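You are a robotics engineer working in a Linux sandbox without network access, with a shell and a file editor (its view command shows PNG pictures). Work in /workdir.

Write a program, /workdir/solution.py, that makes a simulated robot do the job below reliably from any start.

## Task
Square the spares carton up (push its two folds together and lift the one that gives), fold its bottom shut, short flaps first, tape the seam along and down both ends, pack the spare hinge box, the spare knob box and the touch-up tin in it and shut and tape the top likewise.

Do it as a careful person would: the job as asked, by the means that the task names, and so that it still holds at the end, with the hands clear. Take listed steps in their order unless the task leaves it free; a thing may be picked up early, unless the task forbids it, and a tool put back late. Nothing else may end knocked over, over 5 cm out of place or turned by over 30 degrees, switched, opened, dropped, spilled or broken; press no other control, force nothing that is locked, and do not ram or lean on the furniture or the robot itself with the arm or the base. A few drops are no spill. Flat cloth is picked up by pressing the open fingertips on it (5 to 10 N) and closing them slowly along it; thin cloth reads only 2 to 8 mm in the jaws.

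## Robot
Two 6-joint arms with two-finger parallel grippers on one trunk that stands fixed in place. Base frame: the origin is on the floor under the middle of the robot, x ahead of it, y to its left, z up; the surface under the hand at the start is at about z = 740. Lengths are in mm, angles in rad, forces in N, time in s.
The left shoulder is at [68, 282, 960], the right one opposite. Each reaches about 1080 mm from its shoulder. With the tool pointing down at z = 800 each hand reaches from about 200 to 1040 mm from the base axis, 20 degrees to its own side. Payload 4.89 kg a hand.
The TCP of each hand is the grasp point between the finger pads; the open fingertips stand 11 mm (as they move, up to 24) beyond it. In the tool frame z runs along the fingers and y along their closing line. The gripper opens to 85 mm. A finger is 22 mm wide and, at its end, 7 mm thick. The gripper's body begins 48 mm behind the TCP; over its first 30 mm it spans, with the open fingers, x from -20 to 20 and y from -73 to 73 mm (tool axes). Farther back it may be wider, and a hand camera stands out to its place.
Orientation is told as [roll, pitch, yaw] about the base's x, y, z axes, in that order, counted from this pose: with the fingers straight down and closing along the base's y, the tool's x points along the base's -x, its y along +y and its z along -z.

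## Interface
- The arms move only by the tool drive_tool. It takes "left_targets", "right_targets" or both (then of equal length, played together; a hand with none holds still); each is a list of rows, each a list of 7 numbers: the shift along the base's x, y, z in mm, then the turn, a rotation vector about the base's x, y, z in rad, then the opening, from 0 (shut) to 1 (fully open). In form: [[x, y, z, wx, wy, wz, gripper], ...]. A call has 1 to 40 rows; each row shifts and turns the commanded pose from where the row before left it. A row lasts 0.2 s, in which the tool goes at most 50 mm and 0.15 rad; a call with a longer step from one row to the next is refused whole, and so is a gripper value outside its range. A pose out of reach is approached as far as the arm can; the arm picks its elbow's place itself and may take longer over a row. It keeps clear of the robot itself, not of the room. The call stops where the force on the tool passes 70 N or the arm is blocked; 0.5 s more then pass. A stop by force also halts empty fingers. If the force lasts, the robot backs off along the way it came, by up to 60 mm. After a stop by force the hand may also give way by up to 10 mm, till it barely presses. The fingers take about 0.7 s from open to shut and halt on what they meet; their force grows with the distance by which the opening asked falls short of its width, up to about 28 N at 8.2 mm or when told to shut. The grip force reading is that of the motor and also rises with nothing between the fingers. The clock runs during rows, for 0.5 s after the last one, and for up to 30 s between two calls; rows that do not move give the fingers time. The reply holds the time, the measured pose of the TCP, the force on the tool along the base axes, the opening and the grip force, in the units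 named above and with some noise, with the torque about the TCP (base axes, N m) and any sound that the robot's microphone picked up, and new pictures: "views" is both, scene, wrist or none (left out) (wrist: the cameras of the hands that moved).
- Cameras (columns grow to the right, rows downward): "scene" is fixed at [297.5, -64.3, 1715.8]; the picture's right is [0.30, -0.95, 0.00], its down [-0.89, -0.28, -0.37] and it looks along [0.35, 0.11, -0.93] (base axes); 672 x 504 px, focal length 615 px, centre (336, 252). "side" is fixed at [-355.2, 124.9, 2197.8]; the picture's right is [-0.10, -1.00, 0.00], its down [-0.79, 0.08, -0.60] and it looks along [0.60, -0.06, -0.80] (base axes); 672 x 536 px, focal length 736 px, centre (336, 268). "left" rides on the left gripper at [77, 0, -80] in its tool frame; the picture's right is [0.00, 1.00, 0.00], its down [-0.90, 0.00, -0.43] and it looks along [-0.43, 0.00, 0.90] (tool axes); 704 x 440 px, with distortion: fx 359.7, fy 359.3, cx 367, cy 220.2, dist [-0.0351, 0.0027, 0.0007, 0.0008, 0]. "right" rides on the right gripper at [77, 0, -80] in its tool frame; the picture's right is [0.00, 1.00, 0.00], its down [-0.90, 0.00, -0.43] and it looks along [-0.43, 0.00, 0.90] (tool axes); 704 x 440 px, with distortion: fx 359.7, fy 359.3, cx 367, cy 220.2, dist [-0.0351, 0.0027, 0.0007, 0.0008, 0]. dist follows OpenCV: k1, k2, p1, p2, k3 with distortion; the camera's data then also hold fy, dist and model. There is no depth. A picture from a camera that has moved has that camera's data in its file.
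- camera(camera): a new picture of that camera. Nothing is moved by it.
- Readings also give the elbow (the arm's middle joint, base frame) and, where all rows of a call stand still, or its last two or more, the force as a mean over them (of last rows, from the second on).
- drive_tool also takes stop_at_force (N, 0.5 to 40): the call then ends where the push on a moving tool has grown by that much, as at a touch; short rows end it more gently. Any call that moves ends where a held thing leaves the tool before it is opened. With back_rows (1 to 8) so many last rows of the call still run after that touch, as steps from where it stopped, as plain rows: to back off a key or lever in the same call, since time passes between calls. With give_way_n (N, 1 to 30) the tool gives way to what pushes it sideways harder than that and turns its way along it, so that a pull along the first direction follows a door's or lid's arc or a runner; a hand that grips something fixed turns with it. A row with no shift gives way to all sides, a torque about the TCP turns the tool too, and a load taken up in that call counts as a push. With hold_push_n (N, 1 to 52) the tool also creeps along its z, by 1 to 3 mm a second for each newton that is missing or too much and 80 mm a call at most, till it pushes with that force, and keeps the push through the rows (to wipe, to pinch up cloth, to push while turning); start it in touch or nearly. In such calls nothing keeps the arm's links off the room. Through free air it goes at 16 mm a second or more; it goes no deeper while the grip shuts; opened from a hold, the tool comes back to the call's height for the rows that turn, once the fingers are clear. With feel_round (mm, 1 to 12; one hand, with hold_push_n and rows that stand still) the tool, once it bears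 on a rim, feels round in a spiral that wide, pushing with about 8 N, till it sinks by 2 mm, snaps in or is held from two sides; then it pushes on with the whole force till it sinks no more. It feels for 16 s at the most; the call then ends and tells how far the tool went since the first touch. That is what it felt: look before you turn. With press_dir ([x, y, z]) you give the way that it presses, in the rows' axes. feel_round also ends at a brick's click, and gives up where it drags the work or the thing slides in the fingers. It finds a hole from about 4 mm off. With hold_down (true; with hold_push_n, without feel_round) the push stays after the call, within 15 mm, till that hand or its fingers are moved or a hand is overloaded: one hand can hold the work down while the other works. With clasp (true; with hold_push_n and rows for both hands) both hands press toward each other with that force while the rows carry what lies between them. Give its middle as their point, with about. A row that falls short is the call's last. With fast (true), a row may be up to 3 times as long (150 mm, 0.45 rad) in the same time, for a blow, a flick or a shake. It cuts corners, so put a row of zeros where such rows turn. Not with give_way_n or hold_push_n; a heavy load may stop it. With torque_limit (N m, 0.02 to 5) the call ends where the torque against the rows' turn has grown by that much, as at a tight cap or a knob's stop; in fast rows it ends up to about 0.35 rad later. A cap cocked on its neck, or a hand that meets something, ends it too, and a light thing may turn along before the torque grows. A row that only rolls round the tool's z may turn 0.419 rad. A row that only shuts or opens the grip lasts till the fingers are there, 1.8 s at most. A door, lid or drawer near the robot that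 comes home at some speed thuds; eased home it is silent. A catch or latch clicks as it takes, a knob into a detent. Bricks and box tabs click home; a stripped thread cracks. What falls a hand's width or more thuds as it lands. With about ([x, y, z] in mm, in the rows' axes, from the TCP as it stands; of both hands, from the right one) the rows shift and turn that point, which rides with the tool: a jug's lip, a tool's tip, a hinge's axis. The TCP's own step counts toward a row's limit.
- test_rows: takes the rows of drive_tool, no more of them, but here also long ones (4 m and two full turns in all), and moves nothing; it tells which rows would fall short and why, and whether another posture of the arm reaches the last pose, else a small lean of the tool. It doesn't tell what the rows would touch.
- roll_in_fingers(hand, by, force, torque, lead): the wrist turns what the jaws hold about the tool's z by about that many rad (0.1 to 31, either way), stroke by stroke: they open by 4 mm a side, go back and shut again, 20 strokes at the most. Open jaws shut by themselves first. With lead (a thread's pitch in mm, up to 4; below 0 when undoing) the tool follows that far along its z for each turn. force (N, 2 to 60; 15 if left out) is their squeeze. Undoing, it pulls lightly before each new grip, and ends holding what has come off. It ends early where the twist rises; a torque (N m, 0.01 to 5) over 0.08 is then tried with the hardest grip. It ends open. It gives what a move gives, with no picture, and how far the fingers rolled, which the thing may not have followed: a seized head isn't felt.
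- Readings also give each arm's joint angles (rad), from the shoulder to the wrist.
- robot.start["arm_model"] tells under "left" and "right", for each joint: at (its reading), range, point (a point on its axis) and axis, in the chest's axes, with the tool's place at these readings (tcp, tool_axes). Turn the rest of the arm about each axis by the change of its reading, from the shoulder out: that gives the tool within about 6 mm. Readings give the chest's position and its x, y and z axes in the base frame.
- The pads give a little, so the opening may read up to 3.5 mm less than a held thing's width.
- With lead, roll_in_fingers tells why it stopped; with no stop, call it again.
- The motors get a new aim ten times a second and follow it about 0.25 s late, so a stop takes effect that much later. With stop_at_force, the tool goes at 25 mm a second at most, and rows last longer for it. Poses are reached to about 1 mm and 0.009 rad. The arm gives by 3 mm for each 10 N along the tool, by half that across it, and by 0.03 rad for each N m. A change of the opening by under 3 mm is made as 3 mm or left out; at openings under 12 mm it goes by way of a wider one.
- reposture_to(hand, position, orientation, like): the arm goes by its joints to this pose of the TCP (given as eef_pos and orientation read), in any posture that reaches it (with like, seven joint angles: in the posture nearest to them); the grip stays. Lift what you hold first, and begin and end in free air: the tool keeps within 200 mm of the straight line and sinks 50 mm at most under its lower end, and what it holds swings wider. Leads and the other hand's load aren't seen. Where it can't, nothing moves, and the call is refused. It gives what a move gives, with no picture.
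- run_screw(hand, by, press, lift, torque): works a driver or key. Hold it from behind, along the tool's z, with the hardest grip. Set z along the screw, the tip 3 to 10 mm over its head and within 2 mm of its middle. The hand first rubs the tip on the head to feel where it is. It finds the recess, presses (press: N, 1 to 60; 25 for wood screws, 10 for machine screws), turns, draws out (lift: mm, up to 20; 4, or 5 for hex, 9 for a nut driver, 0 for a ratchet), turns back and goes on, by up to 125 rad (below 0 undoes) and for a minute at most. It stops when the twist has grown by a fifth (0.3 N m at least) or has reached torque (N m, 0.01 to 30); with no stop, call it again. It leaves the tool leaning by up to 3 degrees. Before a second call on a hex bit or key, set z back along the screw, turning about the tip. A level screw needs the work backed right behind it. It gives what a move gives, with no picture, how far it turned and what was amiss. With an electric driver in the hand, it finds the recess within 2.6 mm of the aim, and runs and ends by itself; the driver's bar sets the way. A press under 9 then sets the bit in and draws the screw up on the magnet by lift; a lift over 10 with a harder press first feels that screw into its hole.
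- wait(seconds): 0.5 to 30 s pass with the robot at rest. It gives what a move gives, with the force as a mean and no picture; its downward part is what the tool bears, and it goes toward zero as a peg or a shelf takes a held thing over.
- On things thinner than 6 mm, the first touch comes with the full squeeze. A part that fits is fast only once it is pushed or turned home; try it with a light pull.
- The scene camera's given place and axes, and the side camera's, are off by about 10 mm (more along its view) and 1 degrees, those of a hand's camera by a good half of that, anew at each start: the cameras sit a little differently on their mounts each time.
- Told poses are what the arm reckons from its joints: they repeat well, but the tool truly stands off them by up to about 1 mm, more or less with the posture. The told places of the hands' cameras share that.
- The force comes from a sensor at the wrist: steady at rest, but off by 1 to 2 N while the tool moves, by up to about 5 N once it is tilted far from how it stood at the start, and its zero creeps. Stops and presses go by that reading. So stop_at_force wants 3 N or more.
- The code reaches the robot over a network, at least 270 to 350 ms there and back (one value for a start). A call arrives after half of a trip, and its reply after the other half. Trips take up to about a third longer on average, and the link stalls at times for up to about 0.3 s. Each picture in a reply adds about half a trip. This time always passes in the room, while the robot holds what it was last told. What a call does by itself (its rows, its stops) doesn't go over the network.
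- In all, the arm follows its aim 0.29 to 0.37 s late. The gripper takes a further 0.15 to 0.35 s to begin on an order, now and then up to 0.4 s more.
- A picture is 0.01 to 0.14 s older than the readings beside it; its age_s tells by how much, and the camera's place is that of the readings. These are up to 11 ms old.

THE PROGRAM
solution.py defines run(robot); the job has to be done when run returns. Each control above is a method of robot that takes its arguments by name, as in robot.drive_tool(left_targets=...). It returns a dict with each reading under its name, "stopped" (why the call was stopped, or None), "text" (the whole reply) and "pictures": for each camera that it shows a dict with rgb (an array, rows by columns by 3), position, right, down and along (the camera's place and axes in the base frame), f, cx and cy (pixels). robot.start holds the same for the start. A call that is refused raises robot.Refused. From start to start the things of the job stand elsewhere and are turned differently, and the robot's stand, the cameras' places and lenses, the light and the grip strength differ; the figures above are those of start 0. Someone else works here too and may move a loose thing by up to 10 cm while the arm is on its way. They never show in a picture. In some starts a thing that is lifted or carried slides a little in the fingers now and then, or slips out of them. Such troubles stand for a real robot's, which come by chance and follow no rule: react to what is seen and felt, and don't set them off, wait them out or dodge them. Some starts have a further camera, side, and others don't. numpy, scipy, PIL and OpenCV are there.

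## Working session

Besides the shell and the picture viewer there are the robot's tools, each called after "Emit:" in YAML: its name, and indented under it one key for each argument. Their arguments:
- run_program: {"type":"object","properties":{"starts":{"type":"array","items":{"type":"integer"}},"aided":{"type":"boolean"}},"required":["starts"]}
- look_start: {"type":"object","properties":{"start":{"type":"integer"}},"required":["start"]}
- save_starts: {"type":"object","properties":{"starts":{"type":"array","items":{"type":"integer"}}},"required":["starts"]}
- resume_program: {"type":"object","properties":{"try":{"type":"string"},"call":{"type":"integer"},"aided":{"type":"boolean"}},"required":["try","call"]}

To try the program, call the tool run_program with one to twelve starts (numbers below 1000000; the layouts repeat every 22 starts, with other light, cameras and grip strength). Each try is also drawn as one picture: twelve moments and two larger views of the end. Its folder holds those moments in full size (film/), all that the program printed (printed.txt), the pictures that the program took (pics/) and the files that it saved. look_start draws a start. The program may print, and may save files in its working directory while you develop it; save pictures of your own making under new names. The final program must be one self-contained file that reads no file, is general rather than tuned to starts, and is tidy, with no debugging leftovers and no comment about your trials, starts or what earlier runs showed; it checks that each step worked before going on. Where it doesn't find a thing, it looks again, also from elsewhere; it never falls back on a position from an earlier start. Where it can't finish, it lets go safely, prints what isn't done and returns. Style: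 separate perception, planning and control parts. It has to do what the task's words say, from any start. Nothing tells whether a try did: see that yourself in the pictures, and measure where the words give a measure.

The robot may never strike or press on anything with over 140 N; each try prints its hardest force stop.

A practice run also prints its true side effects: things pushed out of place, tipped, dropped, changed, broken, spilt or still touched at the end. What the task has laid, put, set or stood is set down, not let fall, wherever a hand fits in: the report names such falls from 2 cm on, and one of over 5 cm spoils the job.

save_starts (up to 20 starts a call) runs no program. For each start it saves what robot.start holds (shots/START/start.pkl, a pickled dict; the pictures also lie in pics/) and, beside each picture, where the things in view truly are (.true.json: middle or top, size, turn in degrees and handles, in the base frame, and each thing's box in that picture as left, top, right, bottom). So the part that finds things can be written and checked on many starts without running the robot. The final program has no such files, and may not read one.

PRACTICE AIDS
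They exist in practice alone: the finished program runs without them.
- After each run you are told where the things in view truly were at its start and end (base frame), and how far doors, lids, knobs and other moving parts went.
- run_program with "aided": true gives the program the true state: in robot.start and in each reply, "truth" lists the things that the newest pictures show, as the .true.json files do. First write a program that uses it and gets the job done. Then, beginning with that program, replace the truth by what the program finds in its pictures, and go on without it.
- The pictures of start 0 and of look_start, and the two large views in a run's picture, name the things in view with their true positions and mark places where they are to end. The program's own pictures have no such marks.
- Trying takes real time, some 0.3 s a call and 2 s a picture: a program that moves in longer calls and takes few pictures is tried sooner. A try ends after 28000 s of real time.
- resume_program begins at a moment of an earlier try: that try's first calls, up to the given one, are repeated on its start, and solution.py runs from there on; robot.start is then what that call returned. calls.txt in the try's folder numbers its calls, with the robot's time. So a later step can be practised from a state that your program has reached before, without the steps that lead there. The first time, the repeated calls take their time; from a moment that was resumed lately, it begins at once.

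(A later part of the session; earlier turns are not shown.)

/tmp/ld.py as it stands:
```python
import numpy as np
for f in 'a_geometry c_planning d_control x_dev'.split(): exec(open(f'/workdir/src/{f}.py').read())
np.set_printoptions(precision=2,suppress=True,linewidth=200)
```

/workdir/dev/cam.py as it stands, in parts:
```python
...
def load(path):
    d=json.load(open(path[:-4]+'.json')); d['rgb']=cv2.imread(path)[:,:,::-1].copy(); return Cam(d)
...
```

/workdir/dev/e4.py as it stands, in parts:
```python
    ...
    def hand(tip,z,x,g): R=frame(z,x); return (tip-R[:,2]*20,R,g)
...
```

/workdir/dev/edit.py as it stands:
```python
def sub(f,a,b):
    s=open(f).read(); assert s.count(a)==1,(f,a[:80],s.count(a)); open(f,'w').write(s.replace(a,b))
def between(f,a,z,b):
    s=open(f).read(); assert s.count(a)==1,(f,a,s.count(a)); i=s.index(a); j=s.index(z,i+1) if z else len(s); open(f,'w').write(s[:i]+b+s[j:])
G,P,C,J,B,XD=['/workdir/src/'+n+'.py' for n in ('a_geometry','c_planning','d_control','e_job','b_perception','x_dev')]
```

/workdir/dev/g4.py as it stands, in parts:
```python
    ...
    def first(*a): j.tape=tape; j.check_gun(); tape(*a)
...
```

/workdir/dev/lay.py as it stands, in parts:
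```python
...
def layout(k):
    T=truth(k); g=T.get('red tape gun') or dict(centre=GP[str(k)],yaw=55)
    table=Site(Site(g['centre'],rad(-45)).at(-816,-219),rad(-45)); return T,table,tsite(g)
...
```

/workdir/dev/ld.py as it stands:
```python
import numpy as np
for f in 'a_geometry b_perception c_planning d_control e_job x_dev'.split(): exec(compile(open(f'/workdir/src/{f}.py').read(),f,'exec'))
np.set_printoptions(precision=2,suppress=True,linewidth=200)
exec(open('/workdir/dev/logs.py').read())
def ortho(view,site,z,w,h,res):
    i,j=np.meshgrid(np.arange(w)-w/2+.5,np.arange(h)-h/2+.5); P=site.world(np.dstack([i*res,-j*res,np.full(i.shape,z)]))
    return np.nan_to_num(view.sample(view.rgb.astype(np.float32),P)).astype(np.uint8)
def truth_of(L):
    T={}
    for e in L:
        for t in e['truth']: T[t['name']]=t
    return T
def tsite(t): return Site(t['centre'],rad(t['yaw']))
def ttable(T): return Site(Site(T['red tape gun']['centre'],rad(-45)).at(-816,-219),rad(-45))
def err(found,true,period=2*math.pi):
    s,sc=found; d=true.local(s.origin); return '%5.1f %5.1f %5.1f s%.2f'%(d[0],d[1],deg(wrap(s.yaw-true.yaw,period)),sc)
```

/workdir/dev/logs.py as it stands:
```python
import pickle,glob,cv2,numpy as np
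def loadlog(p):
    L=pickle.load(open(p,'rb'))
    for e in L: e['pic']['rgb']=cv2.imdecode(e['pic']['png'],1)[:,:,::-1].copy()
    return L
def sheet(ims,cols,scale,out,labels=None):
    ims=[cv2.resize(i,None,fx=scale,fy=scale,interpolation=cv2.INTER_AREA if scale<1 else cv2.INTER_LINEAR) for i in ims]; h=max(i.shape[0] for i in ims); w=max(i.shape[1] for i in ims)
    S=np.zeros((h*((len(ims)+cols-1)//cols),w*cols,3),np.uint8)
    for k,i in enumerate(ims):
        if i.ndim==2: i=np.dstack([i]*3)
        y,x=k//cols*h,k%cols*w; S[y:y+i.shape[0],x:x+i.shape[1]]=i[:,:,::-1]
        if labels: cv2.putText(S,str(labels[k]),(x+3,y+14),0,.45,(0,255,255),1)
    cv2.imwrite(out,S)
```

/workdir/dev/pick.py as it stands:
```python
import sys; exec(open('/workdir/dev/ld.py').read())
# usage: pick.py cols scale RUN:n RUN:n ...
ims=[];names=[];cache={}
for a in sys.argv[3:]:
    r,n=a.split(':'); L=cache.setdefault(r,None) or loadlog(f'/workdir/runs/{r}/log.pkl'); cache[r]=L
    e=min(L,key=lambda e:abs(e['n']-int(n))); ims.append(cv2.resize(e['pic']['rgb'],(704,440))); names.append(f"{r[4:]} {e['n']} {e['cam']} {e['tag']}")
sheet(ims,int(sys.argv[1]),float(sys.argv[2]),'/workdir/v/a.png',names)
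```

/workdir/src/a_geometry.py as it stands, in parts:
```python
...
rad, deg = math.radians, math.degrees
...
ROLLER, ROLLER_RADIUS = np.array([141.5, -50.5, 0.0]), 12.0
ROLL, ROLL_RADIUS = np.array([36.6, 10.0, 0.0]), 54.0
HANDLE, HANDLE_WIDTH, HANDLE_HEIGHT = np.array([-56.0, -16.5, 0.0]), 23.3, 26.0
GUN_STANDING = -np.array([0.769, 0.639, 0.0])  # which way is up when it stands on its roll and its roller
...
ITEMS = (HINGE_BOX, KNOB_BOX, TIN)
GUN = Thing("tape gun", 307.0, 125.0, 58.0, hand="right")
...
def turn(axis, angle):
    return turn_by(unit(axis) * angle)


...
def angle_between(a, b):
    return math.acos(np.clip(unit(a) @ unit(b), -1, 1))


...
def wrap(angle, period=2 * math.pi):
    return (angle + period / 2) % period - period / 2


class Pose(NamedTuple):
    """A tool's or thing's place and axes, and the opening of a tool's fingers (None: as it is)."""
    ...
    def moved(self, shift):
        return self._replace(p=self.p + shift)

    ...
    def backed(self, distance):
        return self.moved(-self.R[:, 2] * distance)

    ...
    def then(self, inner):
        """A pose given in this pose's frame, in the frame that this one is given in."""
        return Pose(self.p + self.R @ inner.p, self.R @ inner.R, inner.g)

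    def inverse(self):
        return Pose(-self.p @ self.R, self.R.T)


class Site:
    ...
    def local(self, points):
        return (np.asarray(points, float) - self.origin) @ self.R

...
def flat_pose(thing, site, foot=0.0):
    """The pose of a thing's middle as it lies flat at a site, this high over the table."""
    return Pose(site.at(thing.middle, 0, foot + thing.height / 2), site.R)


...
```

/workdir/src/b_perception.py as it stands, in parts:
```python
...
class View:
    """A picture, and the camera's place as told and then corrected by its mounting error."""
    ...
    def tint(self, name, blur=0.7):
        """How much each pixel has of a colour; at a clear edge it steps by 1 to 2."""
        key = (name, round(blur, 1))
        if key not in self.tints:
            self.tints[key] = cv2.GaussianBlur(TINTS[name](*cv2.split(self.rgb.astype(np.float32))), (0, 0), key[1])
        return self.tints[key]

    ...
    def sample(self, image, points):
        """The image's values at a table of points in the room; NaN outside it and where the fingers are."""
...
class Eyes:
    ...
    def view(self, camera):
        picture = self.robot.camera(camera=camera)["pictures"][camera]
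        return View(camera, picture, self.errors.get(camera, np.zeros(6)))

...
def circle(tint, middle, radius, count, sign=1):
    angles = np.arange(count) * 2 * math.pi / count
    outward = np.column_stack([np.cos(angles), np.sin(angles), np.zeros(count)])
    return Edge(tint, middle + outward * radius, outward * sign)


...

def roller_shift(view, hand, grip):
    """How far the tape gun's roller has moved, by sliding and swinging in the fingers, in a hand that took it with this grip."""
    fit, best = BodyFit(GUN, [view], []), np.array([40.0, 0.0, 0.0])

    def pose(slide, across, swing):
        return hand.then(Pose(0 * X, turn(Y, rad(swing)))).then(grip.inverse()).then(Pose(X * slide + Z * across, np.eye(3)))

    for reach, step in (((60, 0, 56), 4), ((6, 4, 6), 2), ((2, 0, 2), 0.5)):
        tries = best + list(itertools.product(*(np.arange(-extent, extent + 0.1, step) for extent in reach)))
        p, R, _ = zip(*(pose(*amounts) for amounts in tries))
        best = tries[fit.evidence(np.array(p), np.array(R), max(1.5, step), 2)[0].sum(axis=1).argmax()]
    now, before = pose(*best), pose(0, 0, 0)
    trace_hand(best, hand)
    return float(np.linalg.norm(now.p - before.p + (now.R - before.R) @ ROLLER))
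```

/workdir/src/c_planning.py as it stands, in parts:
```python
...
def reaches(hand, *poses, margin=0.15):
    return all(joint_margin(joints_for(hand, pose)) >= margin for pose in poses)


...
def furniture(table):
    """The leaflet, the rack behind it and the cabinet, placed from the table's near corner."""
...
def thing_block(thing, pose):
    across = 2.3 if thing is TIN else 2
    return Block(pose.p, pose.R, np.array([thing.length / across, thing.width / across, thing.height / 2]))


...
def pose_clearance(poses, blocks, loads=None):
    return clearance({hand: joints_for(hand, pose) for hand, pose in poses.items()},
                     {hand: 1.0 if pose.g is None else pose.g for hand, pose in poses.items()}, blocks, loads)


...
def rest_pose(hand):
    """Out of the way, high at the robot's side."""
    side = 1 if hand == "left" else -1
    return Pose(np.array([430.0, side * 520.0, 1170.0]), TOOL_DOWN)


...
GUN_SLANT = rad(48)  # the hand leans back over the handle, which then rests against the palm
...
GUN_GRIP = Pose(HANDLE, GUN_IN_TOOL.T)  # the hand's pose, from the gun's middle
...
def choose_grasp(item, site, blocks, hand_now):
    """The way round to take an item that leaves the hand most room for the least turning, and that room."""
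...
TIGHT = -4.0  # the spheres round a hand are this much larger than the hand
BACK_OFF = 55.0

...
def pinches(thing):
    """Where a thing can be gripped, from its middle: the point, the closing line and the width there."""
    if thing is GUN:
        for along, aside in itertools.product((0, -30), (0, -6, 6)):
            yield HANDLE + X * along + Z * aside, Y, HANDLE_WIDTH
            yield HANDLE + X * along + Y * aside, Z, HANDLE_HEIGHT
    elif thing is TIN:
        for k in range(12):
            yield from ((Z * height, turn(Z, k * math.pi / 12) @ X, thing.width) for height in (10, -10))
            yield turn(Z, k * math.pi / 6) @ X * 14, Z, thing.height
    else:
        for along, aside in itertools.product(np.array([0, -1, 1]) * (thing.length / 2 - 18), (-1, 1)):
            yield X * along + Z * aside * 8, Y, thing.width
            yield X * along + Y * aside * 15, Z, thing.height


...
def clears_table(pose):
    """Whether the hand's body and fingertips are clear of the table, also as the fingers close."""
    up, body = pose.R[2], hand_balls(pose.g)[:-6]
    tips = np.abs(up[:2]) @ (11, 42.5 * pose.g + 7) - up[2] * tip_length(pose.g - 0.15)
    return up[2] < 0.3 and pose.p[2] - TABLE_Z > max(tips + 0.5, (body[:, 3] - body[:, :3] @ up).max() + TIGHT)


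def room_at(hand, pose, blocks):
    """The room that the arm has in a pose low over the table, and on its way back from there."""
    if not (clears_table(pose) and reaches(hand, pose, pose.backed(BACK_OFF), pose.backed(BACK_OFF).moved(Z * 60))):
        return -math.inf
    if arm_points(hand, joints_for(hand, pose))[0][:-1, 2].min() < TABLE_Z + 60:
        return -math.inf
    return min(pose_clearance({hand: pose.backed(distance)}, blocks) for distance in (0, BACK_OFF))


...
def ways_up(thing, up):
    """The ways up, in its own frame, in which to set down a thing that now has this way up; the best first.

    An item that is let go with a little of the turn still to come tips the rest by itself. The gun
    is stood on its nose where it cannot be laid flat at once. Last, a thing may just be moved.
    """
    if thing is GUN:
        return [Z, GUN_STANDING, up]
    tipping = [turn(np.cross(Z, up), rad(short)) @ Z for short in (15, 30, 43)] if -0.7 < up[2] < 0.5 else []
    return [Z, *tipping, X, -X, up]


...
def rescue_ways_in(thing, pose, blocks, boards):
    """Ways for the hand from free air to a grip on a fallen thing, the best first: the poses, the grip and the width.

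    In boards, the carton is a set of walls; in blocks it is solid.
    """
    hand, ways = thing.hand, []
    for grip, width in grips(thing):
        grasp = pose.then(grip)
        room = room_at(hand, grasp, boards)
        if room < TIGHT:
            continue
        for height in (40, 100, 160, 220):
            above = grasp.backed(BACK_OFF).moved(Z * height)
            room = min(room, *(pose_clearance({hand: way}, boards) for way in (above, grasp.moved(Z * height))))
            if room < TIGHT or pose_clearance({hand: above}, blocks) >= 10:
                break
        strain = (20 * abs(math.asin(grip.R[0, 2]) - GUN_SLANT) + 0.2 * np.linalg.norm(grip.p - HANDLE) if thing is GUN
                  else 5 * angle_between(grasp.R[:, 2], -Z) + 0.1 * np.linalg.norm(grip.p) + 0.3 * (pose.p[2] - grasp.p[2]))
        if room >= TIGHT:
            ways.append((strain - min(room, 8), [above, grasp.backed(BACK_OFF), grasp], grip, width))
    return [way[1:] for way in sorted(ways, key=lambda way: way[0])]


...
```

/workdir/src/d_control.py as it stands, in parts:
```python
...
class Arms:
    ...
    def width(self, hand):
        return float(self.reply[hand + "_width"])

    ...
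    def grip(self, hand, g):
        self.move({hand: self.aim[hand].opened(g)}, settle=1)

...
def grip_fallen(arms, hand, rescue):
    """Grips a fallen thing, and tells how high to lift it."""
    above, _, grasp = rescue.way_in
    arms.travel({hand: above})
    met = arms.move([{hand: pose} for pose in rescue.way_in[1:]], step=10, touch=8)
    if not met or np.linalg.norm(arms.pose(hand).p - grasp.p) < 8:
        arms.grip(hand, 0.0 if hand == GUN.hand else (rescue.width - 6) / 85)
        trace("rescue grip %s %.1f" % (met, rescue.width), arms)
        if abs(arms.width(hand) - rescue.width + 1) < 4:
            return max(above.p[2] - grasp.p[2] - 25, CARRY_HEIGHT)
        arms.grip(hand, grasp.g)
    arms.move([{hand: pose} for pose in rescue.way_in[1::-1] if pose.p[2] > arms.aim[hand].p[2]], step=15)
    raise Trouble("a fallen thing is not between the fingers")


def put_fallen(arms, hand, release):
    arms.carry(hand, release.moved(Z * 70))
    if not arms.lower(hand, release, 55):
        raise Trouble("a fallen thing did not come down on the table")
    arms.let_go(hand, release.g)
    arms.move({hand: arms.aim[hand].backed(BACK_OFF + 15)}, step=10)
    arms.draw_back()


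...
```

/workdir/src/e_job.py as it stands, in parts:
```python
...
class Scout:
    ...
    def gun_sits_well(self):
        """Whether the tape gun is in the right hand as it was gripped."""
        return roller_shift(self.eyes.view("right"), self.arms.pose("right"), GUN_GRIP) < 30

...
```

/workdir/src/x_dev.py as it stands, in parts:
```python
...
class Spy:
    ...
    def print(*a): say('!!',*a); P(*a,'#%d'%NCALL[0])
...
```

View /workdir/v/a.png

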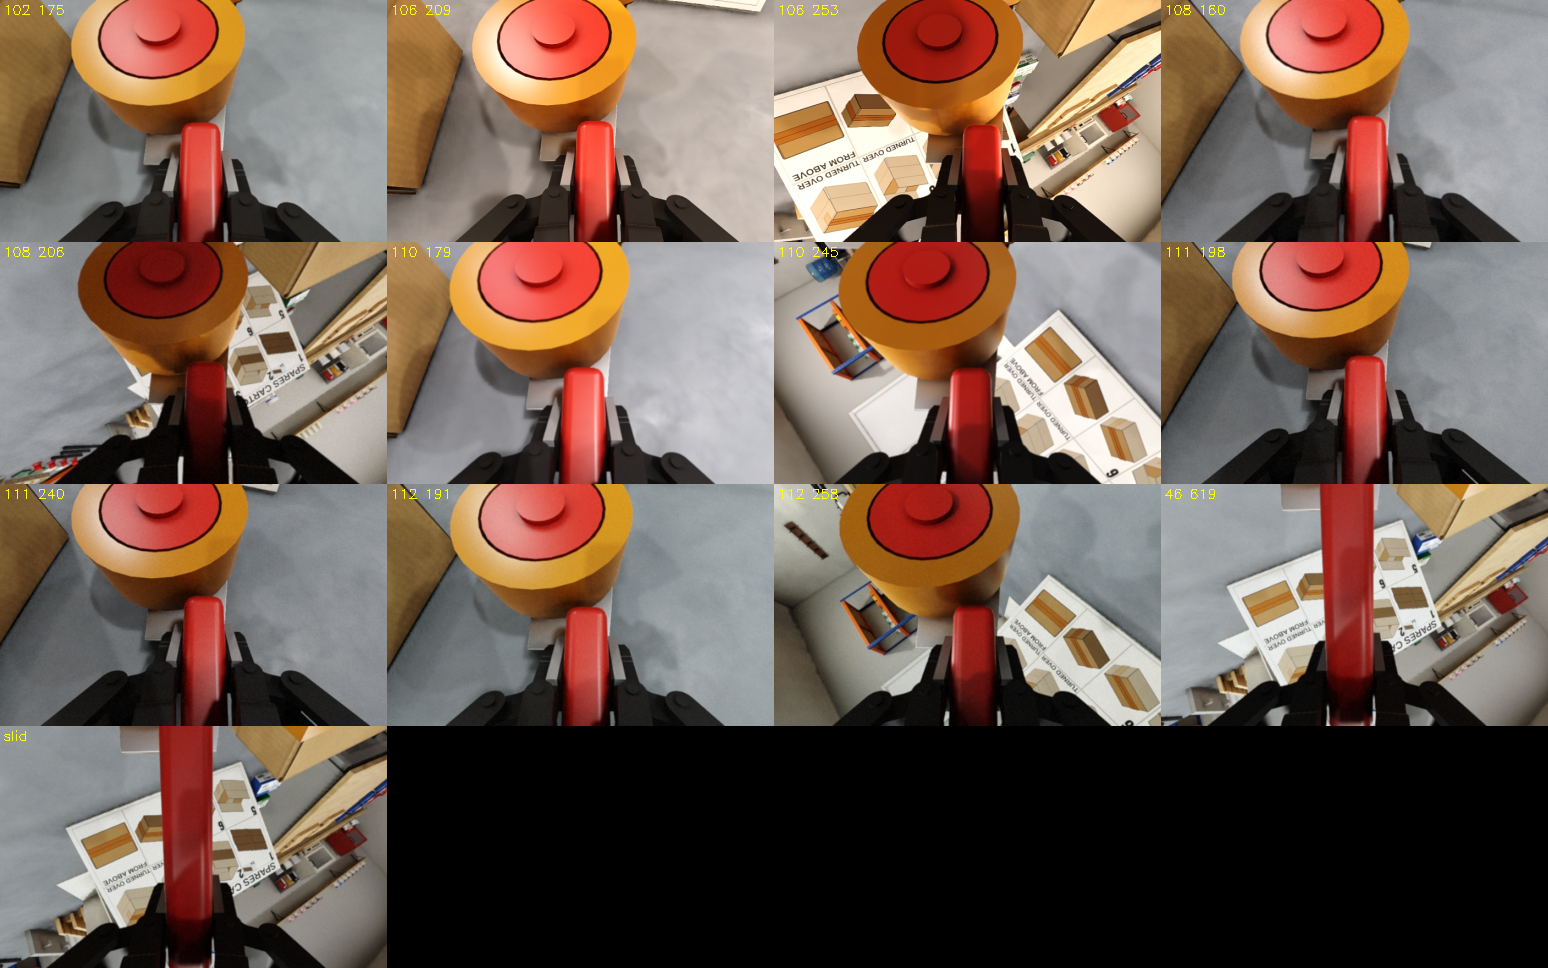

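```bash
cd /workdir && cat > /tmp/e1.py <<'E'
exec(open('/workdir/dev/edit.py').read())
s=open(B).read()
i=s.index('def roller_shift')
s=s[:i].rstrip()+'''


def roller_shift(view, hand, grip):
    """How far the tape gun's roller has moved by sliding and swinging in a hand that took it with this grip.

    It is told by the outline of the roll's hub; the result is infinite if that is not near its place.
    """
    def pose(slide, swing):
        return hand.then(Pose(0 * X, turn(Y, rad(swing)))).then(grip.inverse()).then(Pose(X * slide, np.eye(3)))

    hub = circle("red", ROLL + Z * 25, 36.5, 36)
    poses = [pose(*amounts) for amounts in itertools.product(np.arange(-12.0, 25.0), np.arange(-10.0, 10.1, 0.5))]
    inside, outside = (view.sample(view.tint(hub.tint, 2.0), np.array([p + points @ R.T for p, R, _ in poses]))
                       for points in (hub.points - 2 * hub.outward, hub.points + 2 * hub.outward))
    scores = np.nan_to_num(np.tanh(0.6 * (inside - outside))).mean(axis=1)
    now, before = poses[scores.argmax()], pose(0, 0)
    trace_hand((np.array(list(itertools.product(np.arange(-12.0, 25.0), np.arange(-10.0, 10.1, 0.5))))[scores.argmax()], round(scores.max(), 2)), hand)
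    return float(np.linalg.norm(now.p - before.p + (now.R - before.R) @ ROLLER)) if scores.max() > 0.3 else math.inf
'''
open(B,'w').write(s)
E
python3 /tmp/e1.py; cat > /tmp/t21.py <<'E'
exec(open('/workdir/dev/ld.py').read())
H=pickle.load(open('/tmp/H.pkl','rb'))
R=[]
def trace_hand(b,hand): R.append(b)
last=None
for s,e in H:
    v=View(e['cam'],e['pic'],e['error']); hand=Pose(*e['hand']); t0=time.time()
    d=roller_shift(v,hand,GUN_GRIP); g=hand.then(GUN_GRIP.inverse()); t=[t for t in e['truth'] if 'gun' in t['name']]
    if s!=last: print(); print(s,end=': '); last=s
    print('%g/%g s%.2f d%.0f'%(*R[-1][0],R[-1][1],d),end=' | ')
print(time.time()-t0)
E
python3 /tmp/t21.py
```

```text
102: -3/1 s0.57 d5 | 
106: -2/1 s0.61 d4 | -2/1 s0.61 d4 | -4/1.5 s0.61 d6 | -4/0.5 s0.62 d4 | -3/0.5 s0.45 d3 | -2/1 s0.62 d4 | -2/1.5 s0.62 d6 | 
108: -2/0.5 s0.54 d3 | -2/0.5 s0.55 d3 | -4/1 s0.55 d5 | -3/1 s0.53 d5 | -1/3 s0.51 d10 | 
110: -1/0.5 s0.60 d2 | -1/0.5 s0.61 d2 | 0/0 s0.52 d0 | -1/-0.5 s0.55 d2 | -2/1 s0.61 d4 | -1/1 s0.54 d4 | -1/0.5 s0.60 d2 | -1/1 s0.58 d4 | -1/1 s0.59 d4 | -1/0.5 s0.62 d2 | 0/0.5 s0.50 d2 | -1/0.5 s0.58 d2 | -1/0.5 s0.60 d2 | -1/0.5 s0.60 d2 | 0/0 s0.61 d0 | 0/0 s0.61 d0 | 0/0.5 s0.62 d2 | 0/0 s0.47 d0 | -1/1 s0.59 d4 | 0/0.5 s0.58 d2 | 0/0.5 s0.60 d2 | -2/1 s0.61 d4 | -1/0.5 s0.59 d2 | -2/0.5 s0.61 d3 | -1/0.5 s0.61 d2 | 0/0.5 s0.49 d2 | -1/0.5 s0.56 d2 | -1/0.5 s0.60 d2 | -1/0.5 s0.60 d2 | -1/0.5 s0.62 d2 | 0/0.5 s0.47 d2 | -1/0.5 s0.57 d2 | 0/1.5 s0.57 d5 | 0/1.5 s0.57 d5 | -1/0.5 s0.61 d2 | -1/0.5 s0.61 d2 | -1/0.5 s0.61 d2 | 0/0 s0.51 d0 | -1/0.5 s0.61 d2 | -2/1 s0.61 d4 | -1/0.5 s0.49 d2 | -2/0.5 s0.61 d3 | 
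111: -4/0.5 s0.49 d4 | -3/1.5 s0.49 d6 | -2/1.5 s0.49 d6 | -2/1.5 s0.50 d6 | -4/0.5 s0.51 d4 | -2/0 s0.51 d2 | -3/-0.5 s0.43 d3 | -4/-0.5 s0.54 d4 | -3/0 s0.53 d3 | -3/0 s0.52 d3 | -2/1.5 s0.49 d6 | -2/1.5 s0.49 d6 | -2/2 s0.49 d7 | -2/2 s0.48 d7 | -3/0.5 s0.53 d3 | -3/0.5 s0.53 d3 | -4/0.5 s0.53 d4 | -4/0.5 s0.53 d4 | -2/1.5 s0.49 d6 | -2/1.5 s0.49 d6 | -3/0 s0.50 d3 | -2/0 s0.50 d2 | -4/0.5 s0.51 d4 | -4/0.5 s0.51 d4 | -3/0 s0.51 d3 | -3/0 s0.50 d3 | -2/1.5 s0.49 d6 | -3/1.5 s0.49 d6 | -5/1 s0.52 d6 | -1/0.5 s0.53 d2 | -1/0.5 s0.53 d2 | -3/2.5 s0.49 d9 | -3/2.5 s0.49 d9 | 
112: -2/1.5 s0.52 d6 | -2/1.5 s0.52 d6 | 0/0.5 s0.56 d2 | -1/0.5 s0.56 d2 | -2/1 s0.51 d4 | -2/1 s0.51 d4 | -2/1 s0.52 d4 | -2/1.5 s0.52 d6 | -3/-0.5 s0.52 d3 | -3/-0.5 s0.59 d3 | -4/-0.5 s0.61 d4 | -3/1 s0.52 d5 | -1/0 s0.57 d1 | -2/0 s0.57 d2 | -3/1.5 s0.52 d6 | -2/0.5 s0.56 d3 | -2/0.5 s0.57 d3 | -3/1 s0.52 d5 | -2/-0.5 s0.58 d3 | -3/-0.5 s0.59 d3 | -2/1 s0.51 d4 | -1/0 s0.56 d1 | -2/0 s0.57 d2 | -3/1 s0.52 d5 | -2/-0.5 s0.56 d3 | -3/-0.5 s0.57 d3 | -2/1 s0.52 d4 | -2/1 s0.52 d4 | -2/1 s0.51 d4 | -1/0 s0.57 d1 | -2/0 s0.57 d2 | -3/1 s0.51 d5 | -3/-0.5 s0.59 d3 | -3/-0.5 s0.60 d3 | -2/1 s0.52 d4 | -2/-0.5 s0.58 d3 | -3/-0.5 s0.58 d3 | -2/1 s0.52 d4 | -1/0 s0.56 d1 | -2/0.5 s0.57 d3 | -2/1.5 s0.52 d6 | -1/0 s0.56 d1 | -1/0 s0.57 d1 | -3/1 s0.52 d5 | -2/-0.5 s0.59 d3 | -3/-0.5 s0.59 d3 | 
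46: 3/10 s0.02 dinf | 23/2 s0.04 dinf | -2/1 s0.64 d4 | 0.08397555351257324
```

```bash
cd /workdir && sed -i 's/GUN_GRIP) < 30/GUN_GRIP) < 16/' src/e_job.py; grep -n -A32 "INJECT tape gun" runs/047_start102/out.txt | cut -c1-230
```

```text
66:    INJECT tape gun #177 table [560.2 129.9 176.4] carton [294.7 -52.7 176.4]
67-!! Trouble in the step 'tape its bottom': a held thing left the fingers.
68-    STOP #178 stopped in row 6 (left hand): the held thing left the tool; the commanded pose is now the measured one [ 533.     5.4 1025.4] [ 806.8 -269.3  917.2] 68.4 47.5 t540
69-  carton UPTURNED_SHUT #182 [-10.1   1.4] 2.1 s0.80 true [ -4.6 -85.8 136. ] y-0.7 t90 bbf=53 fbf=53 lbf=90 lw=88 rbf=89
70-  inspect tape gun #191 table [534.  167.3  88.4] up [-0.75, -0.66, 0.02] yaw109 foot0 s0.48 err [-1.2 -0.5  1.4] truetilt 90 yaw 108.0
71-  rescue tape gun grip [-56.  -16.5   0. ] z [0.71, 0.0, -0.71] lean57 w23 to [821.9 208.7  29. ] up [0.0, -0.0, 1.0] lean45
72-  rescue grip False 23.3 #194 |l F[ 0.2 -1.1 -1. ] w85.1 |r F[ 1.4 -0.1  0.5] w0.0 
73-!! Trouble in the step 'tape its bottom': a fallen thing is not between the fingers.
74-  carton UPTURNED_SHUT #199 [ 0.4 -0.3] -0.1 s0.81 true [ -4.7 -85.4 136. ] y-0.6 t90 bbf=53 fbf=53 lbf=90 lw=88 rbf=89
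75-  inspect tape gun #208 table [628.5 114.6  50.2] up [0.37, -0.93, 0.02] yaw99 foot0 s0.44 err [-1.8  1.4  1.2] truetilt 90 yaw 99.0
76-  inspect tape gun #216 table [629.  113.9  50.4] up [0.37, -0.93, 0.02] yaw99 foot0 s0.49 err [-1.9  0.6  1.4] truetilt 90 yaw 99.0
77-  rescue tape gun grip [-56.  -16.5   0. ] z [0.2, 0.98, -0.0] lean33 w26 to [770.  210.   88.4] up [-0.77, -0.64, -0.0] lean39
78-  rescue grip False 26.0 #219 |l F[ 0.4 -0.9 -0.3] w85.1 |r F[-0.4  0.8  0.9] w34.1 
79-!! Trouble in the step 'tape its bottom': a fallen thing is not between the fingers.
80-  carton UPTURNED_SHUT #224 [-0.3  0.1] -0.0 s0.81 true [ -4.4 -85.5 136. ] y-0.6 t90 bbf=53 fbf=53 lbf=90 lw=88 rbf=89
81-  inspect tape gun #233 table [628.8 113.7  50.2] up [0.37, -0.93, 0.02] yaw99 foot0 s0.47 err [-1.3  0.5  1.2] truetilt 90 yaw 99.0
82-  rescue tape gun grip [-56.  -16.5   0. ] z [0.2, 0.98, 0.0] lean33 w26 to [770.  210.   88.4] up [-0.77, -0.64, 0.0] lean39
83-  rescue grip False 26.0 #236 |l F[ 0.8 -0.9  0.4] w85.1 |r F[-0.5  0.4  0.4] w34.1 
84-!! Trouble in the step 'tape its bottom': a fallen thing is not between the fingers.
85-  carton UPTURNED_SHUT #241 [0.5 0.1] 0.0 s0.80 true [ -4.9 -85.5 136. ] y-0.6 t90 bbf=53 fbf=53 lbf=90 lw=88 rbf=89
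86-  inspect tape gun #250 table [628.3 113.2  50.4] up [0.37, -0.93, 0.02] yaw98 foot0 s0.47 err [-2.   0.5  1.4] truetilt 90 yaw 98.0
87-  rescue tape gun grip [-56.  -16.5   0. ] z [0.2, 0.98, -0.0] lean33 w26 to [770.  210.   88.4] up [-0.77, -0.64, -0.0] lean39
88-  rescue grip False 26.0 #253 |l F[ 0.7 -1.  -0.6] w85.1 |r F[-0.7 -0.   0.6] w34.1 
89-!! Trouble in the step 'tape its bottom': a fallen thing is not between the fingers.
90-  carton UPTURNED_SHUT #258 [-0.3  0.1] 0.0 s0.81 true [ -4.7 -85.6 136. ] y-0.6 t90 bbf=53 fbf=53 lbf=90 lw=88 rbf=89
91-  inspect tape gun #267 table [627.2 112.4  50.1] up [0.37, -0.93, 0.02] yaw98 foot0 s0.47 err [-1.3  0.8  1.1] truetilt 90 yaw 98.0
92-  rescue tape gun grip [-56.  -16.5   0. ] z [0.2, 0.98, -0.0] lean33 w26 to [770.  210.   88.4] up [-0.77, -0.64, 0.0] lean39
93-  rescue grip False 26.0 #270 |l F[ 0.2 -1.1 -0.1] w85.1 |r F[-0.1  0.8  1. ] w34.1 
94-!! Trouble in the step 'tape its bottom': a fallen thing is not between the fingers.
```

```bash
cd /workdir && cat > /tmp/e2.py <<'E'
exec(open('/workdir/dev/edit.py').read())
sub(P,'''            yield HANDLE + X * along + Z * aside, Y, HANDLE_WIDTH
            yield HANDLE + X * along + Y * aside, Z, HANDLE_HEIGHT
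''','''            yield HANDLE + X * along + Z * aside, Y, HANDLE_WIDTH
        for k in range(12):
            yield ROLL + turn(Z, k * math.pi / 6) @ X * 38 - Z * 2, Z, ROLL_HEIGHT
''')
sub(G,'''ROLL, ROLL_RADIUS = np.array([36.6, 10.0, 0.0]), 54.0
HANDLE, HANDLE_WIDTH, HANDLE_HEIGHT = np.array([-56.0, -16.5, 0.0]), 23.3, 26.0''','''ROLL, ROLL_RADIUS, ROLL_HEIGHT = np.array([36.6, 10.0, 0.0]), 54.0, 54.0
HANDLE, HANDLE_WIDTH = np.array([-56.0, -16.5, 0.0]), 23.3''')
sub(P,'BACK_OFF = 55.0','BACK_OFF = {"left": 55.0, "right": 80.0}')
sub(P,'''    if not (clears_table(pose) and reaches(hand, pose, pose.backed(BACK_OFF), pose.backed(BACK_OFF).moved(Z * 60))):''','''    backed = pose.backed(BACK_OFF[hand])
    if not (clears_table(pose) and reaches(hand, pose, backed, backed.moved(Z * 60))):''')
sub(P,'''    return min(pose_clearance({hand: pose.backed(distance)}, blocks) for distance in (0, BACK_OFF))''','''    return min(pose_clearance({hand: pose}, blocks), pose_clearance({hand: backed}, blocks))''')
sub(P,'''    An item that is let go with a little of the turn still to come tips the rest by itself. The gun
    is stood on its nose where it cannot be laid flat at once. Last, a thing may just be moved.
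    """
    if thing is GUN:
        return [Z, GUN_STANDING, up]
    tipping = [turn(np.cross(Z, up), rad(short)) @ Z for short in (15, 30, 43)] if -0.7 < up[2] < 0.5 else []
    return [Z, *tipping, X, -X, up]''','''    A thing that is let go with a little of the turn still to come tips the rest by itself. Where it
    cannot be laid flat at once, it is stood on its end first. Last, it may just be moved.
    """
    tipping = [turn(np.cross(Z, up), rad(short)) @ Z for short in (15, 30, 43)] if -0.7 < up[2] < 0.5 else []
    return [Z, *tipping, *([GUN_STANDING] if thing is GUN else [X, -X]), up]''')
sub(P,'''            above = grasp.backed(BACK_OFF).moved(Z * height)''','''            above = grasp.backed(BACK_OFF[hand]).moved(Z * height)''')
sub(P,'''        strain = (20 * abs(math.asin(grip.R[0, 2]) - GUN_SLANT) + 0.2 * np.linalg.norm(grip.p - HANDLE) if thing is GUN
                  else 5 * angle_between(grasp.R[:, 2], -Z) + 0.1 * np.linalg.norm(grip.p) + 0.3 * (pose.p[2] - grasp.p[2]))
        if room >= TIGHT:
            ways.append((strain - min(room, 8), [above, grasp.backed(BACK_OFF), grasp], grip, width))''','''        if width == HANDLE_WIDTH:
            strain = 20 * abs(math.asin(grip.R[0, 2]) - GUN_SLANT) + 0.2 * np.linalg.norm(grip.p - HANDLE)
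        else:
            strain = 5 * angle_between(grasp.R[:, 2], -Z) + 0.1 * np.linalg.norm(grip.p) + 0.3 * (pose.p[2] - grasp.p[2])
        if room >= TIGHT:
            ways.append((strain - min(room, 8), [above, grasp.backed(BACK_OFF[hand]), grasp], grip, width))''')
sub(C,'backed(BACK_OFF + 15)','backed(BACK_OFF[hand] + 15)')
sub(C,'if abs(arms.width(hand) - rescue.width + 1) < 4:','if abs(arms.width(hand) - rescue.width + 1) < 5:')
E
python3 /tmp/e2.py; cat dev/lay.py; cat /tmp/t8.py; grep -n "BACK_OFF" src/*.py
```

```text
exec(open('/workdir/dev/ld.py').read())
import json,glob,time
def truth(k):
    T={}
    for kk in (k+22,k):
      for f in glob.glob(f'/workdir/shots/{kk}/**/*.true.json',recursive=True):
        d=json.load(open(f)); d=d if isinstance(d,list) else d.get('things') or list(d.values())[0]
        for t in d: T[t['name']]=t
    return T
GP=json.load(open('/workdir/gunpos.json'))
def layout(k):
    T=truth(k); g=T.get('red tape gun') or dict(centre=GP[str(k)],yaw=55)
    table=Site(Site(g['centre'],rad(-45)).at(-816,-219),rad(-45)); return T,table,tsite(g)
class FakeRobot:
    class Refused(Exception): pass
    def __init__(s):
        s.P={h:rest_pose(h).opened(1.0) for h in HANDS}; s.start=s.reply(); s.rows=0; s.top=0
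    def reply(s,stopped=None):
        r=dict(stopped=stopped,time_s=0,pictures={})
        for h,p in s.P.items(): r.update({h+'_eef_pos':p.p,h+'_orientation':Rotation.from_matrix(p.R@TOOL_DOWN.T).as_euler('xyz'),h+'_width':85*p.g+12,h+'_contact_force':np.zeros(3)})
        return r
    def drive_tool(s,**k):
        for h in HANDS:
            for r in k.get(h+'_targets',[]):
                p=s.P[h]; s.P[h]=Pose(p.p+r[:3],turn_by(r[3:6])@p.R,r[6]); s.rows+=1; s.top=max(s.top,s.P[h].p[2]-740)
                assert np.linalg.norm(r[:3])<=50 and np.linalg.norm(r[3:6])<=.15
        return s.reply()
    def put(s,arms,**poses):
        s.P.update(poses); arms.reply=s.reply(); arms.aim.update(poses)
    def stat(s):
        x='%d/%.0f'%(s.rows,s.top); s.rows=s.top=0; return x
def trace(tag,arms,truth=False):
    if tag.startswith('no level'): print('<NOLEVEL>',end='')
exec(open('/workdir/dev/lay.py').read())
import sys
rng=np.random.default_rng(1)
def desc(thing,pose,r,table):
    if not r: return 'NONE'
    g=pose.inverse().then(r.way_in[-1]); rest=r.release.then(g.inverse())
    return 'lean%.0f w%.0f -> %s up%s lean%.0f'%(deg(angle_between(r.way_in[-1].R[:,2],-Z)),r.width,table.local(rest.p)[:2].astype(int),np.round(rest.R[2],1)+0,deg(angle_between(r.release.R[:,2],-Z))),rest
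def chain(thing,pose,sc,r,arms,gun):
    out=''
    for k in range(4):
        t0=time.time(); near=gun_rest(gun) if thing is GUN else site_under(pose); bl=sc.blocks_but(thing)
        res=next(filter(None,(plan_rescue(thing,pose,spare_spots(thing,sc.table,near,bl),bl,sc.boards_but(thing),m) for m in (1,2,3))),None)
        if not res: return out+' NONE %.0fs'%(time.time()-t0)
        d,rest=desc(thing,pose,res,sc.table); h=thing.hand; g=res.way_in[-1]
        r.put(arms,left=rest_pose('left').opened(1),right=rest_pose('right').opened(1)); r.put(arms,**{h:g.moved(Z*max(res.way_in[0].p[2]-g.p[2]-25,55))})
        arms.loads[h]=thing_balls(thing,g.inverse().then(pose))
        try: arms.carry(h,res.release.moved(Z*70))
        except Trouble as e: d+=' TROUBLE %s'%e
        del arms.loads[h]; out+=' | '+d+' '+r.stat()+' %.0fs'%(time.time()-t0)
        if rest.R[2,2]>0.7: return out
        pose=rest
    return out+' LOOP'
for k in map(int,sys.argv[1:]):
    T,table,gun=layout(k); r=FakeRobot(); arms=Arms(r); sc=Scout(arms,None); sc.set_table(table); A,Bs=choose_sites(table)
    sc.places[CARTON]=Bs; sc.carton_form=UPRIGHT_OPEN; arms.blocks[CARTON]=carton_block(Bs,UPRIGHT_OPEN); s_c=table.local(Bs.origin)[0]
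    for name,up in (('flat',Z),('flip',-Z),('flip',-Z),('E3',GUN_STANDING),('E3',GUN_STANDING),('E1',unit((.117,.99,0))),('E2',unit((.33,-.94,0)))):
        R=turn(Z,rng.uniform(0,6.28))@turn_onto(up,Z); xy=(rng.uniform(s_c+270,800),rng.uniform(120,200)); pose=Pose(table.at(*xy,under_middle(GUN,R)),R)
        print(k,name,np.int_(xy),chain(GUN,pose,sc,r,arms,gun))
    for thing,up,inside in ((HINGE_BOX,Y,0),(HINGE_BOX,-Z,0),(KNOB_BOX,X,0),(TIN,X,0),(TIN,-Z,0),(HINGE_BOX,Z,1),(HINGE_BOX,Y,1),(KNOB_BOX,-Z,1),(TIN,X,1),(TIN,X,1),(TIN,Z,1)):
        R=turn(Z,rng.uniform(0,6.28))@turn_onto(up+1e-4,Z); ext=np.abs(SKINS[thing]@R.T@Bs.R).max(axis=0)
        p=Bs.at(rng.uniform(-1,1)*(120-ext[0]),rng.uniform(-1,1)*(85-ext[1]),3.5) if inside else table.at(rng.uniform(70,s_c+50),rng.uniform(290,310))
        pose=Pose(p+Z*under_middle(thing,R),R)
        print(k,thing.name[-9:],up,'in' if inside else 'out',Bs.local(p)[:2].astype(int),chain(thing,pose,sc,r,arms,gun))
src/c_planning.py:623:BACK_OFF = {"left": 55.0, "right": 80.0}
src/c_planning.py:672:    backed = pose.backed(BACK_OFF[hand])
src/c_planning.py:722:            above = grasp.backed(BACK_OFF[hand]).moved(Z * height)
src/c_planning.py:731:            ways.append((strain - min(room, 8), [above, grasp.backed(BACK_OFF[hand]), grasp], grip, width))
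src/d_control.py:374:    arms.move({hand: arms.aim[hand].backed(BACK_OFF[hand] + 15)}, step=10)
```

```bash
cd /workdir && echo 103; sed -n 1,45p runs/047_start103/out.txt | cut -c1-220
```

```text
103
STEP 0 look round #0 t0 real0
table [341.   -0.8] -45.0 s0.62
table [346.9  -5.3] -44.3 s0.51
  survey spare hinge box [745.8 138.2] 61 s0.82 err [1.5 5.1] -8.5 z20 t0
  survey spare knob box [529.3  76.9] 149 s0.85 err [-0.3 -0.1] 0.9 z20 t0
  survey touch-up tin [591.8 -26.7] -45 s0.70 err [-0.3  0.1] 0.0 z21 t0
  survey tape gun [1083.2 -431.9] 55 s0.75 err [ 1.6 -0.4] 0.2 z29 t0
  survey carton [ 780.6 -152.6] -60 s0.54 err [-0.1  0.8] 0.2 z2 t0
errors [-5.8 -2.2  5.3 -7.5 -2.7  0.2] [ 0.5  0.7  1.5  5.2 12.   5.1]
table [354.9  -0.8] -45.0 [819.9 207.9  29. ] A [609.5 -57.2] -79 B [581.2 -28.9] -37
STEP 1 clear the working space #35 t93 real342
  close touch-up tin [592.5 -27.4] -45 s0.69 err [0.7 0. ] 0.0 z21 t0
  grip #41 |l F[ 2.  -0.5  1.4] w51.8 |r F[-0.3 -0.1 -0.3] w85.3 
    STOP #44 stopped in row 13 (left hand): the held thing left the tool; the commanded pose is now the measured one [858.2 376.6 835.8] [ 429.8 -519.9 1170.5] 46.8 85.3 t148
!! Trouble in the step 'clear the working space': a held thing left the fingers.
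  inspect touch-up tin #53 table [ 86.9 558.6  21.3] up [-0.0, 0.0, 1.0] yaw-5 foot0 s0.58 err [0.1 1.  0.3] truetilt 0 yaw -92.0
STEP 2 clear the working space #53 t180 real406
  close spare knob box [537.7 153.3] -134 s0.36 err [73.6 20.3] 80.0 z20 t0
  lookout spare knob box [605.8 125.9] 137 s0.78 err [1.8 4.9] -9.2 z20 t0
  close spare knob box [608.9 129.7] 146 s0.66 err [1.4 0. ] 0.0 z20 t0
  close spare knob box [609.2 129.6] 146 s0.67 err [ 1.  -0.1] 0.1 z20 t0
  grip #65 |l F[-0.7 -1.1  3.4] w51.1 |r F[-0.4 -0.2 -0.1] w85.3 
  put True 0.7 #70 |l F[ 0.  -0.4 -0.6] w51.1 |r F[-0.  -0.2 -0.8] w85.3 
  close spare knob box [906.6 423.9] 135 s0.82 err [ 0.9 -0.3] 0.3 z20 t0
STEP 3 clear the working space #73 t239 real461
  lookout spare hinge box [745.3 137.6] 61 s0.80 err [0.8 5.3] -8.4 z20 t0
  lookout spare hinge box [ 712.4 -362.1] 138 s0.34 err [-477.6 -143.1] 68.6 z20 t0
  lookout spare hinge box [751.6 135.4] 69 s0.73 err [ 0.9 -1.3] 0.4 z20 t0
  lookout spare hinge box [ 919.2 -561.7] -44 s0.33 err [-589.8 -407.6] -113.1 z20 t0
!! Trouble in the step 'clear the working space': the spare hinge box was not found lying flat and free.
  inspect spare hinge box #91 table [184. 376.  20.] up [-0.0, -0.0, 1.0] yaw69 foot0 s0.58 err [0.8 0.2 0. ] truetilt 0 yaw 69.0
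  no rescue; flat None
  drag spare hinge box None
  lookout spare hinge box [745.5 138.1] 61 s0.81 err [1.3 5.3] -8.2 z20 t0
  lookout spare hinge box [989.5 -98.8] -50 s0.33 err [-132.5 -307.4] -118.9 z20 t0
  lookout spare hinge box [751.3 135.5] 70 s0.72 err [ 0.9 -1.1] 0.6 z20 t0
  lookout spare hinge box [ 908.3 -572. ] 136 s0.33 err [-603.3 -401.2] 67.2 z20 t0
!! Trouble in the step 'clear the working space': the spare hinge box was not found lying flat and free.
  inspect spare hinge box #109 table [184.  375.5  20. ] up [0.0, -0.0, 1.0] yaw68 foot0 s0.59 err [ 0.4 -0.1  0. ] truetilt 0 yaw 69.0
  no rescue; flat None
  drag spare hinge box None
  lookout spare hinge box [745.2 137.7] 61 s0.81 err [0.8 5.5] -8.4 z20 t0
  lookout spare hinge box [989.9 -98.7] -49 s0.32 err [-132.2 -307.7] -117.9 z20 t0
  lookout spare hinge box [751.3 135.3] 70 s0.72 err [ 0.8 -1.1] 0.5 z20 t0
  lookout spare hinge box [ 916.8 -560.3] -44 s0.33 err [-589.3 -404.9] -113.1 z20 t0
```

```bash
cd /workdir && cat > /tmp/t22.py <<'E'
exec(open('/workdir/dev/lay.py').read())
T,table,gun=layout(15)
for n,t in T.items(): print(n,{k:v for k,v in t.items() if k in('centre','size','yaw','tilt','top')},table.local(t['centre']) if 'centre' in t else '')
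for k in range(22):
    T,table,gun=layout(k); bl=furniture(table); o=''
    S={it:tsite(T[it.name]) for it in ITEMS if it.name in T}
    for it,s in S.items():
        b=list(bl.values())+[thing_block(o2,flat_pose(o2,s2)) for o2,s2 in S.items() if o2 is not it]
        o+=' %s %s y%4.0f r%3.0f |'%(it.name[-9:-4],table.local(s.origin)[:2].astype(int),deg(wrap(s.yaw-table.yaw,math.pi)),choose_grasp(it,s,b,rest_pose('left'))[1])
    L=[t for n,t in T.items() if 'leaf' in n or 'sheet' in n]
    print(k,table.origin[:2].astype(int),o,[(table.local(t['centre']),t['yaw'],t['size']) for t in L])
E
python3 /tmp/t22.py; python3 dev/pick.py 3 0.7 047_start103:{7,9,11,13,15,85}
```

```text
spares carton {'centre': [780.0, -153.0, 742.0], 'size': [240.0, 101.0, 4.0], 'yaw': -60.0, 'tilt': 0} [405.47 206.61   2.  ]
spare hinge box {'centre': [750.0, 135.0, 760.0], 'size': [100.0, 54.0, 40.0], 'yaw': 69.0, 'tilt': 0} [180.61 389.04  20.  ]
spares carton inside {'top': [742.0, -176.0, 828.0], 'size': [228.0, 158.0], 'yaw': -60.0} 
spare knob box {'centre': [529.0, 77.0, 760.0], 'size': [85.0, 52.0, 40.0], 'yaw': 148.0, 'tilt': 0} [ 65.35 191.76  20.  ]
touch-up tin {'centre': [592.0, -27.0, 761.0], 'size': [52.0, 52.0, 42.0], 'yaw': -39.0, 'tilt': 0} [183.44 162.76  21.  ]
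spares carton back bottom flap {'centre': [784.0, -347.0, 752.0]} [545.48  72.25  12.  ]
spares carton front bottom flap {'centre': [699.0, -201.0, 742.0]} [382.14 115.39   2.  ]
spares carton left bottom flap {'centre': [685.0, -168.0, 749.0]} [348.9  128.82   9.  ]
spares carton back wall {'centre': [866.0, -300.0, 752.0]} [570.23 163.47  12.  ]
spares carton left wall {'centre': [763.0, -123.0, 749.0]} [372.24 215.8    9.  ]
spares carton back top flap {'centre': [947.0, -253.0, 752.0]} [594.27 253.98  12.  ]
spares carton front top flap {'centre': [861.0, -106.0, 742.0]} [429.51 297.11   2.  ]
spares carton left top flap {'centre': [840.0, -78.0, 749.0]} [394.87 302.06   9.  ]
spares carton right bottom flap {'centre': [805.0, -376.0, 745.0]} [580.83  66.6    5.  ]
spares carton right wall {'centre': [883.0, -331.0, 745.0]} [604.17 153.57   5.  ]
0 [244  95]  hinge [100  81] y -84 r 25 |  knob [ 56 320] y -36 r 25 | ch-up [159 218] y -67 r 25 | [(array([464.57, 498.31, 133.  ]), -45.0, [420.0, 193.0, 265.0])]
1 [201  -6]  hinge [162 122] y -24 r 25 |  knob [195 281] y -50 r 25 | ch-up [ 87 351] y -19 r 25 | [(array([489.84, 470.8 , 133.  ]), -51.0, [420.0, 193.0, 265.0])]
2 [279 -10]  hinge [171 173] y   7 r 25 |  knob [180 296] y -58 r 25 | ch-up [ 67 272] y -36 r 25 | [(array([450.43, 492.65, 133.  ]), -41.0, [420.0, 193.0, 265.0])]
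3 [283 -81]  hinge [109 259] y  32 r 25 |  knob [225 129] y  89 r 25 | ch-up [ 81 395] y -45 r 25 | [(array([391.17, 454.87, 133.  ]), -41.0, [420.0, 193.0, 265.0])]
4 [284 -78]  hinge [195  96] y   7 r 25 |  knob [ 44 189] y -32 r 25 | ch-up [208 253] y -48 r 25 | [(array([463.07, 493.52, 133.  ]), -45.0, [420.0, 193.0, 265.0])]
5 [307 -42]  hinge [139  99] y -90 r 25 |  knob [152 212] y  -4 r 14 | ch-up [117 318] y  62 r 25 | []
6 [319  37]  hinge [114 106] y -32 r 25 |  knob [ 67 351] y  -4 r 25 | ch-up [249 344] y  28 r-14 | []
7 [279  61]  hinge [104 106] y  69 r 25 |  knob [160 211] y  -5 r 24 | ch-up [ 74 310] y  65 r 25 | [(array([404.18, 498.22, 133.  ]), -45.0, [420.0, 193.0, 265.0])]
8 [315  25]  hinge [132 170] y -11 r 25 |  knob [197 276] y  78 r 25 | ch-up [77 45] y -83 r 25 | []
9 [310 -43]  hinge [100  83] y -13 r 25 |  knob [ 90 296] y  87 r 25 | ch-up [181 207] y  64 r 25 | []
10 [284  -1]  hinge [86 73] y  47 r 25 |  knob [202  84] y  51 r 25 | ch-up [ 79 376] y  65 r 25 | [(array([443.21, 498.96, 133.  ]), -52.0, [420.0, 193.0, 265.0])]
11 [244  25]  hinge [116  58] y  17 r 25 |  knob [ 55 177] y  69 r 25 | ch-up [106 346] y   5 r 25 | [(array([464.57, 498.31, 133.  ]), -45.0, [420.0, 193.0, 265.0])]
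12 [390  34]  hinge [ 64 311] y  18 r 25 |  knob [139 164] y -75 r 25 | ch-up [184 323] y -47 r 24 | []
13 [298  28]  hinge [162  79] y  -5 r 25 |  knob [ 88 351] y -90 r 25 | ch-up [200 223] y  48 r 25 | []
14 [312  32]  hinge [149 127] y  48 r 25 |  knob [ 57 301] y -16 r 25 | ch-up [202 263] y  23 r 25 | []
15 [347 -12]  hinge [180 389] y -66 r-39 |  knob [ 65 191] y  13 r 25 | ch-up [183 162] y   6 r 25 | []
16 [341 -87]  hinge [149 112] y -32 r 25 |  knob [129 245] y   7 r 25 | ch-up [174 371] y -89 r -6 | []
17 [347   5]  hinge [187  82] y  72 r 25 |  knob [187 196] y  10 r 13 | ch-up [ 66 331] y  30 r 25 | []
18 [369  -5]  hinge [142 306] y  -2 r 25 |  knob [ 87 154] y -51 r 25 | ch-up [114  21] y -90 r 25 | []
19 [372  -4]  hinge [165  97] y   0 r 25 |  knob [130 208] y   0 r 25 | ch-up [296 306] y -16 r 22 | []
20 [268 -13]  hinge [148  76] y  39 r 25 |  knob [ 73 235] y -90 r 25 | ch-up [129 377] y -66 r 24 | []
21 [313  24]  hinge [189 134] y  78 r 25 |  knob [ 73 312] y  19 r 25 | ch-up [182 320] y -38 r 20 | [(array([427.02, 525.96, 133.  ]), -41.0, [420.0, 193.0, 265.0])]
```

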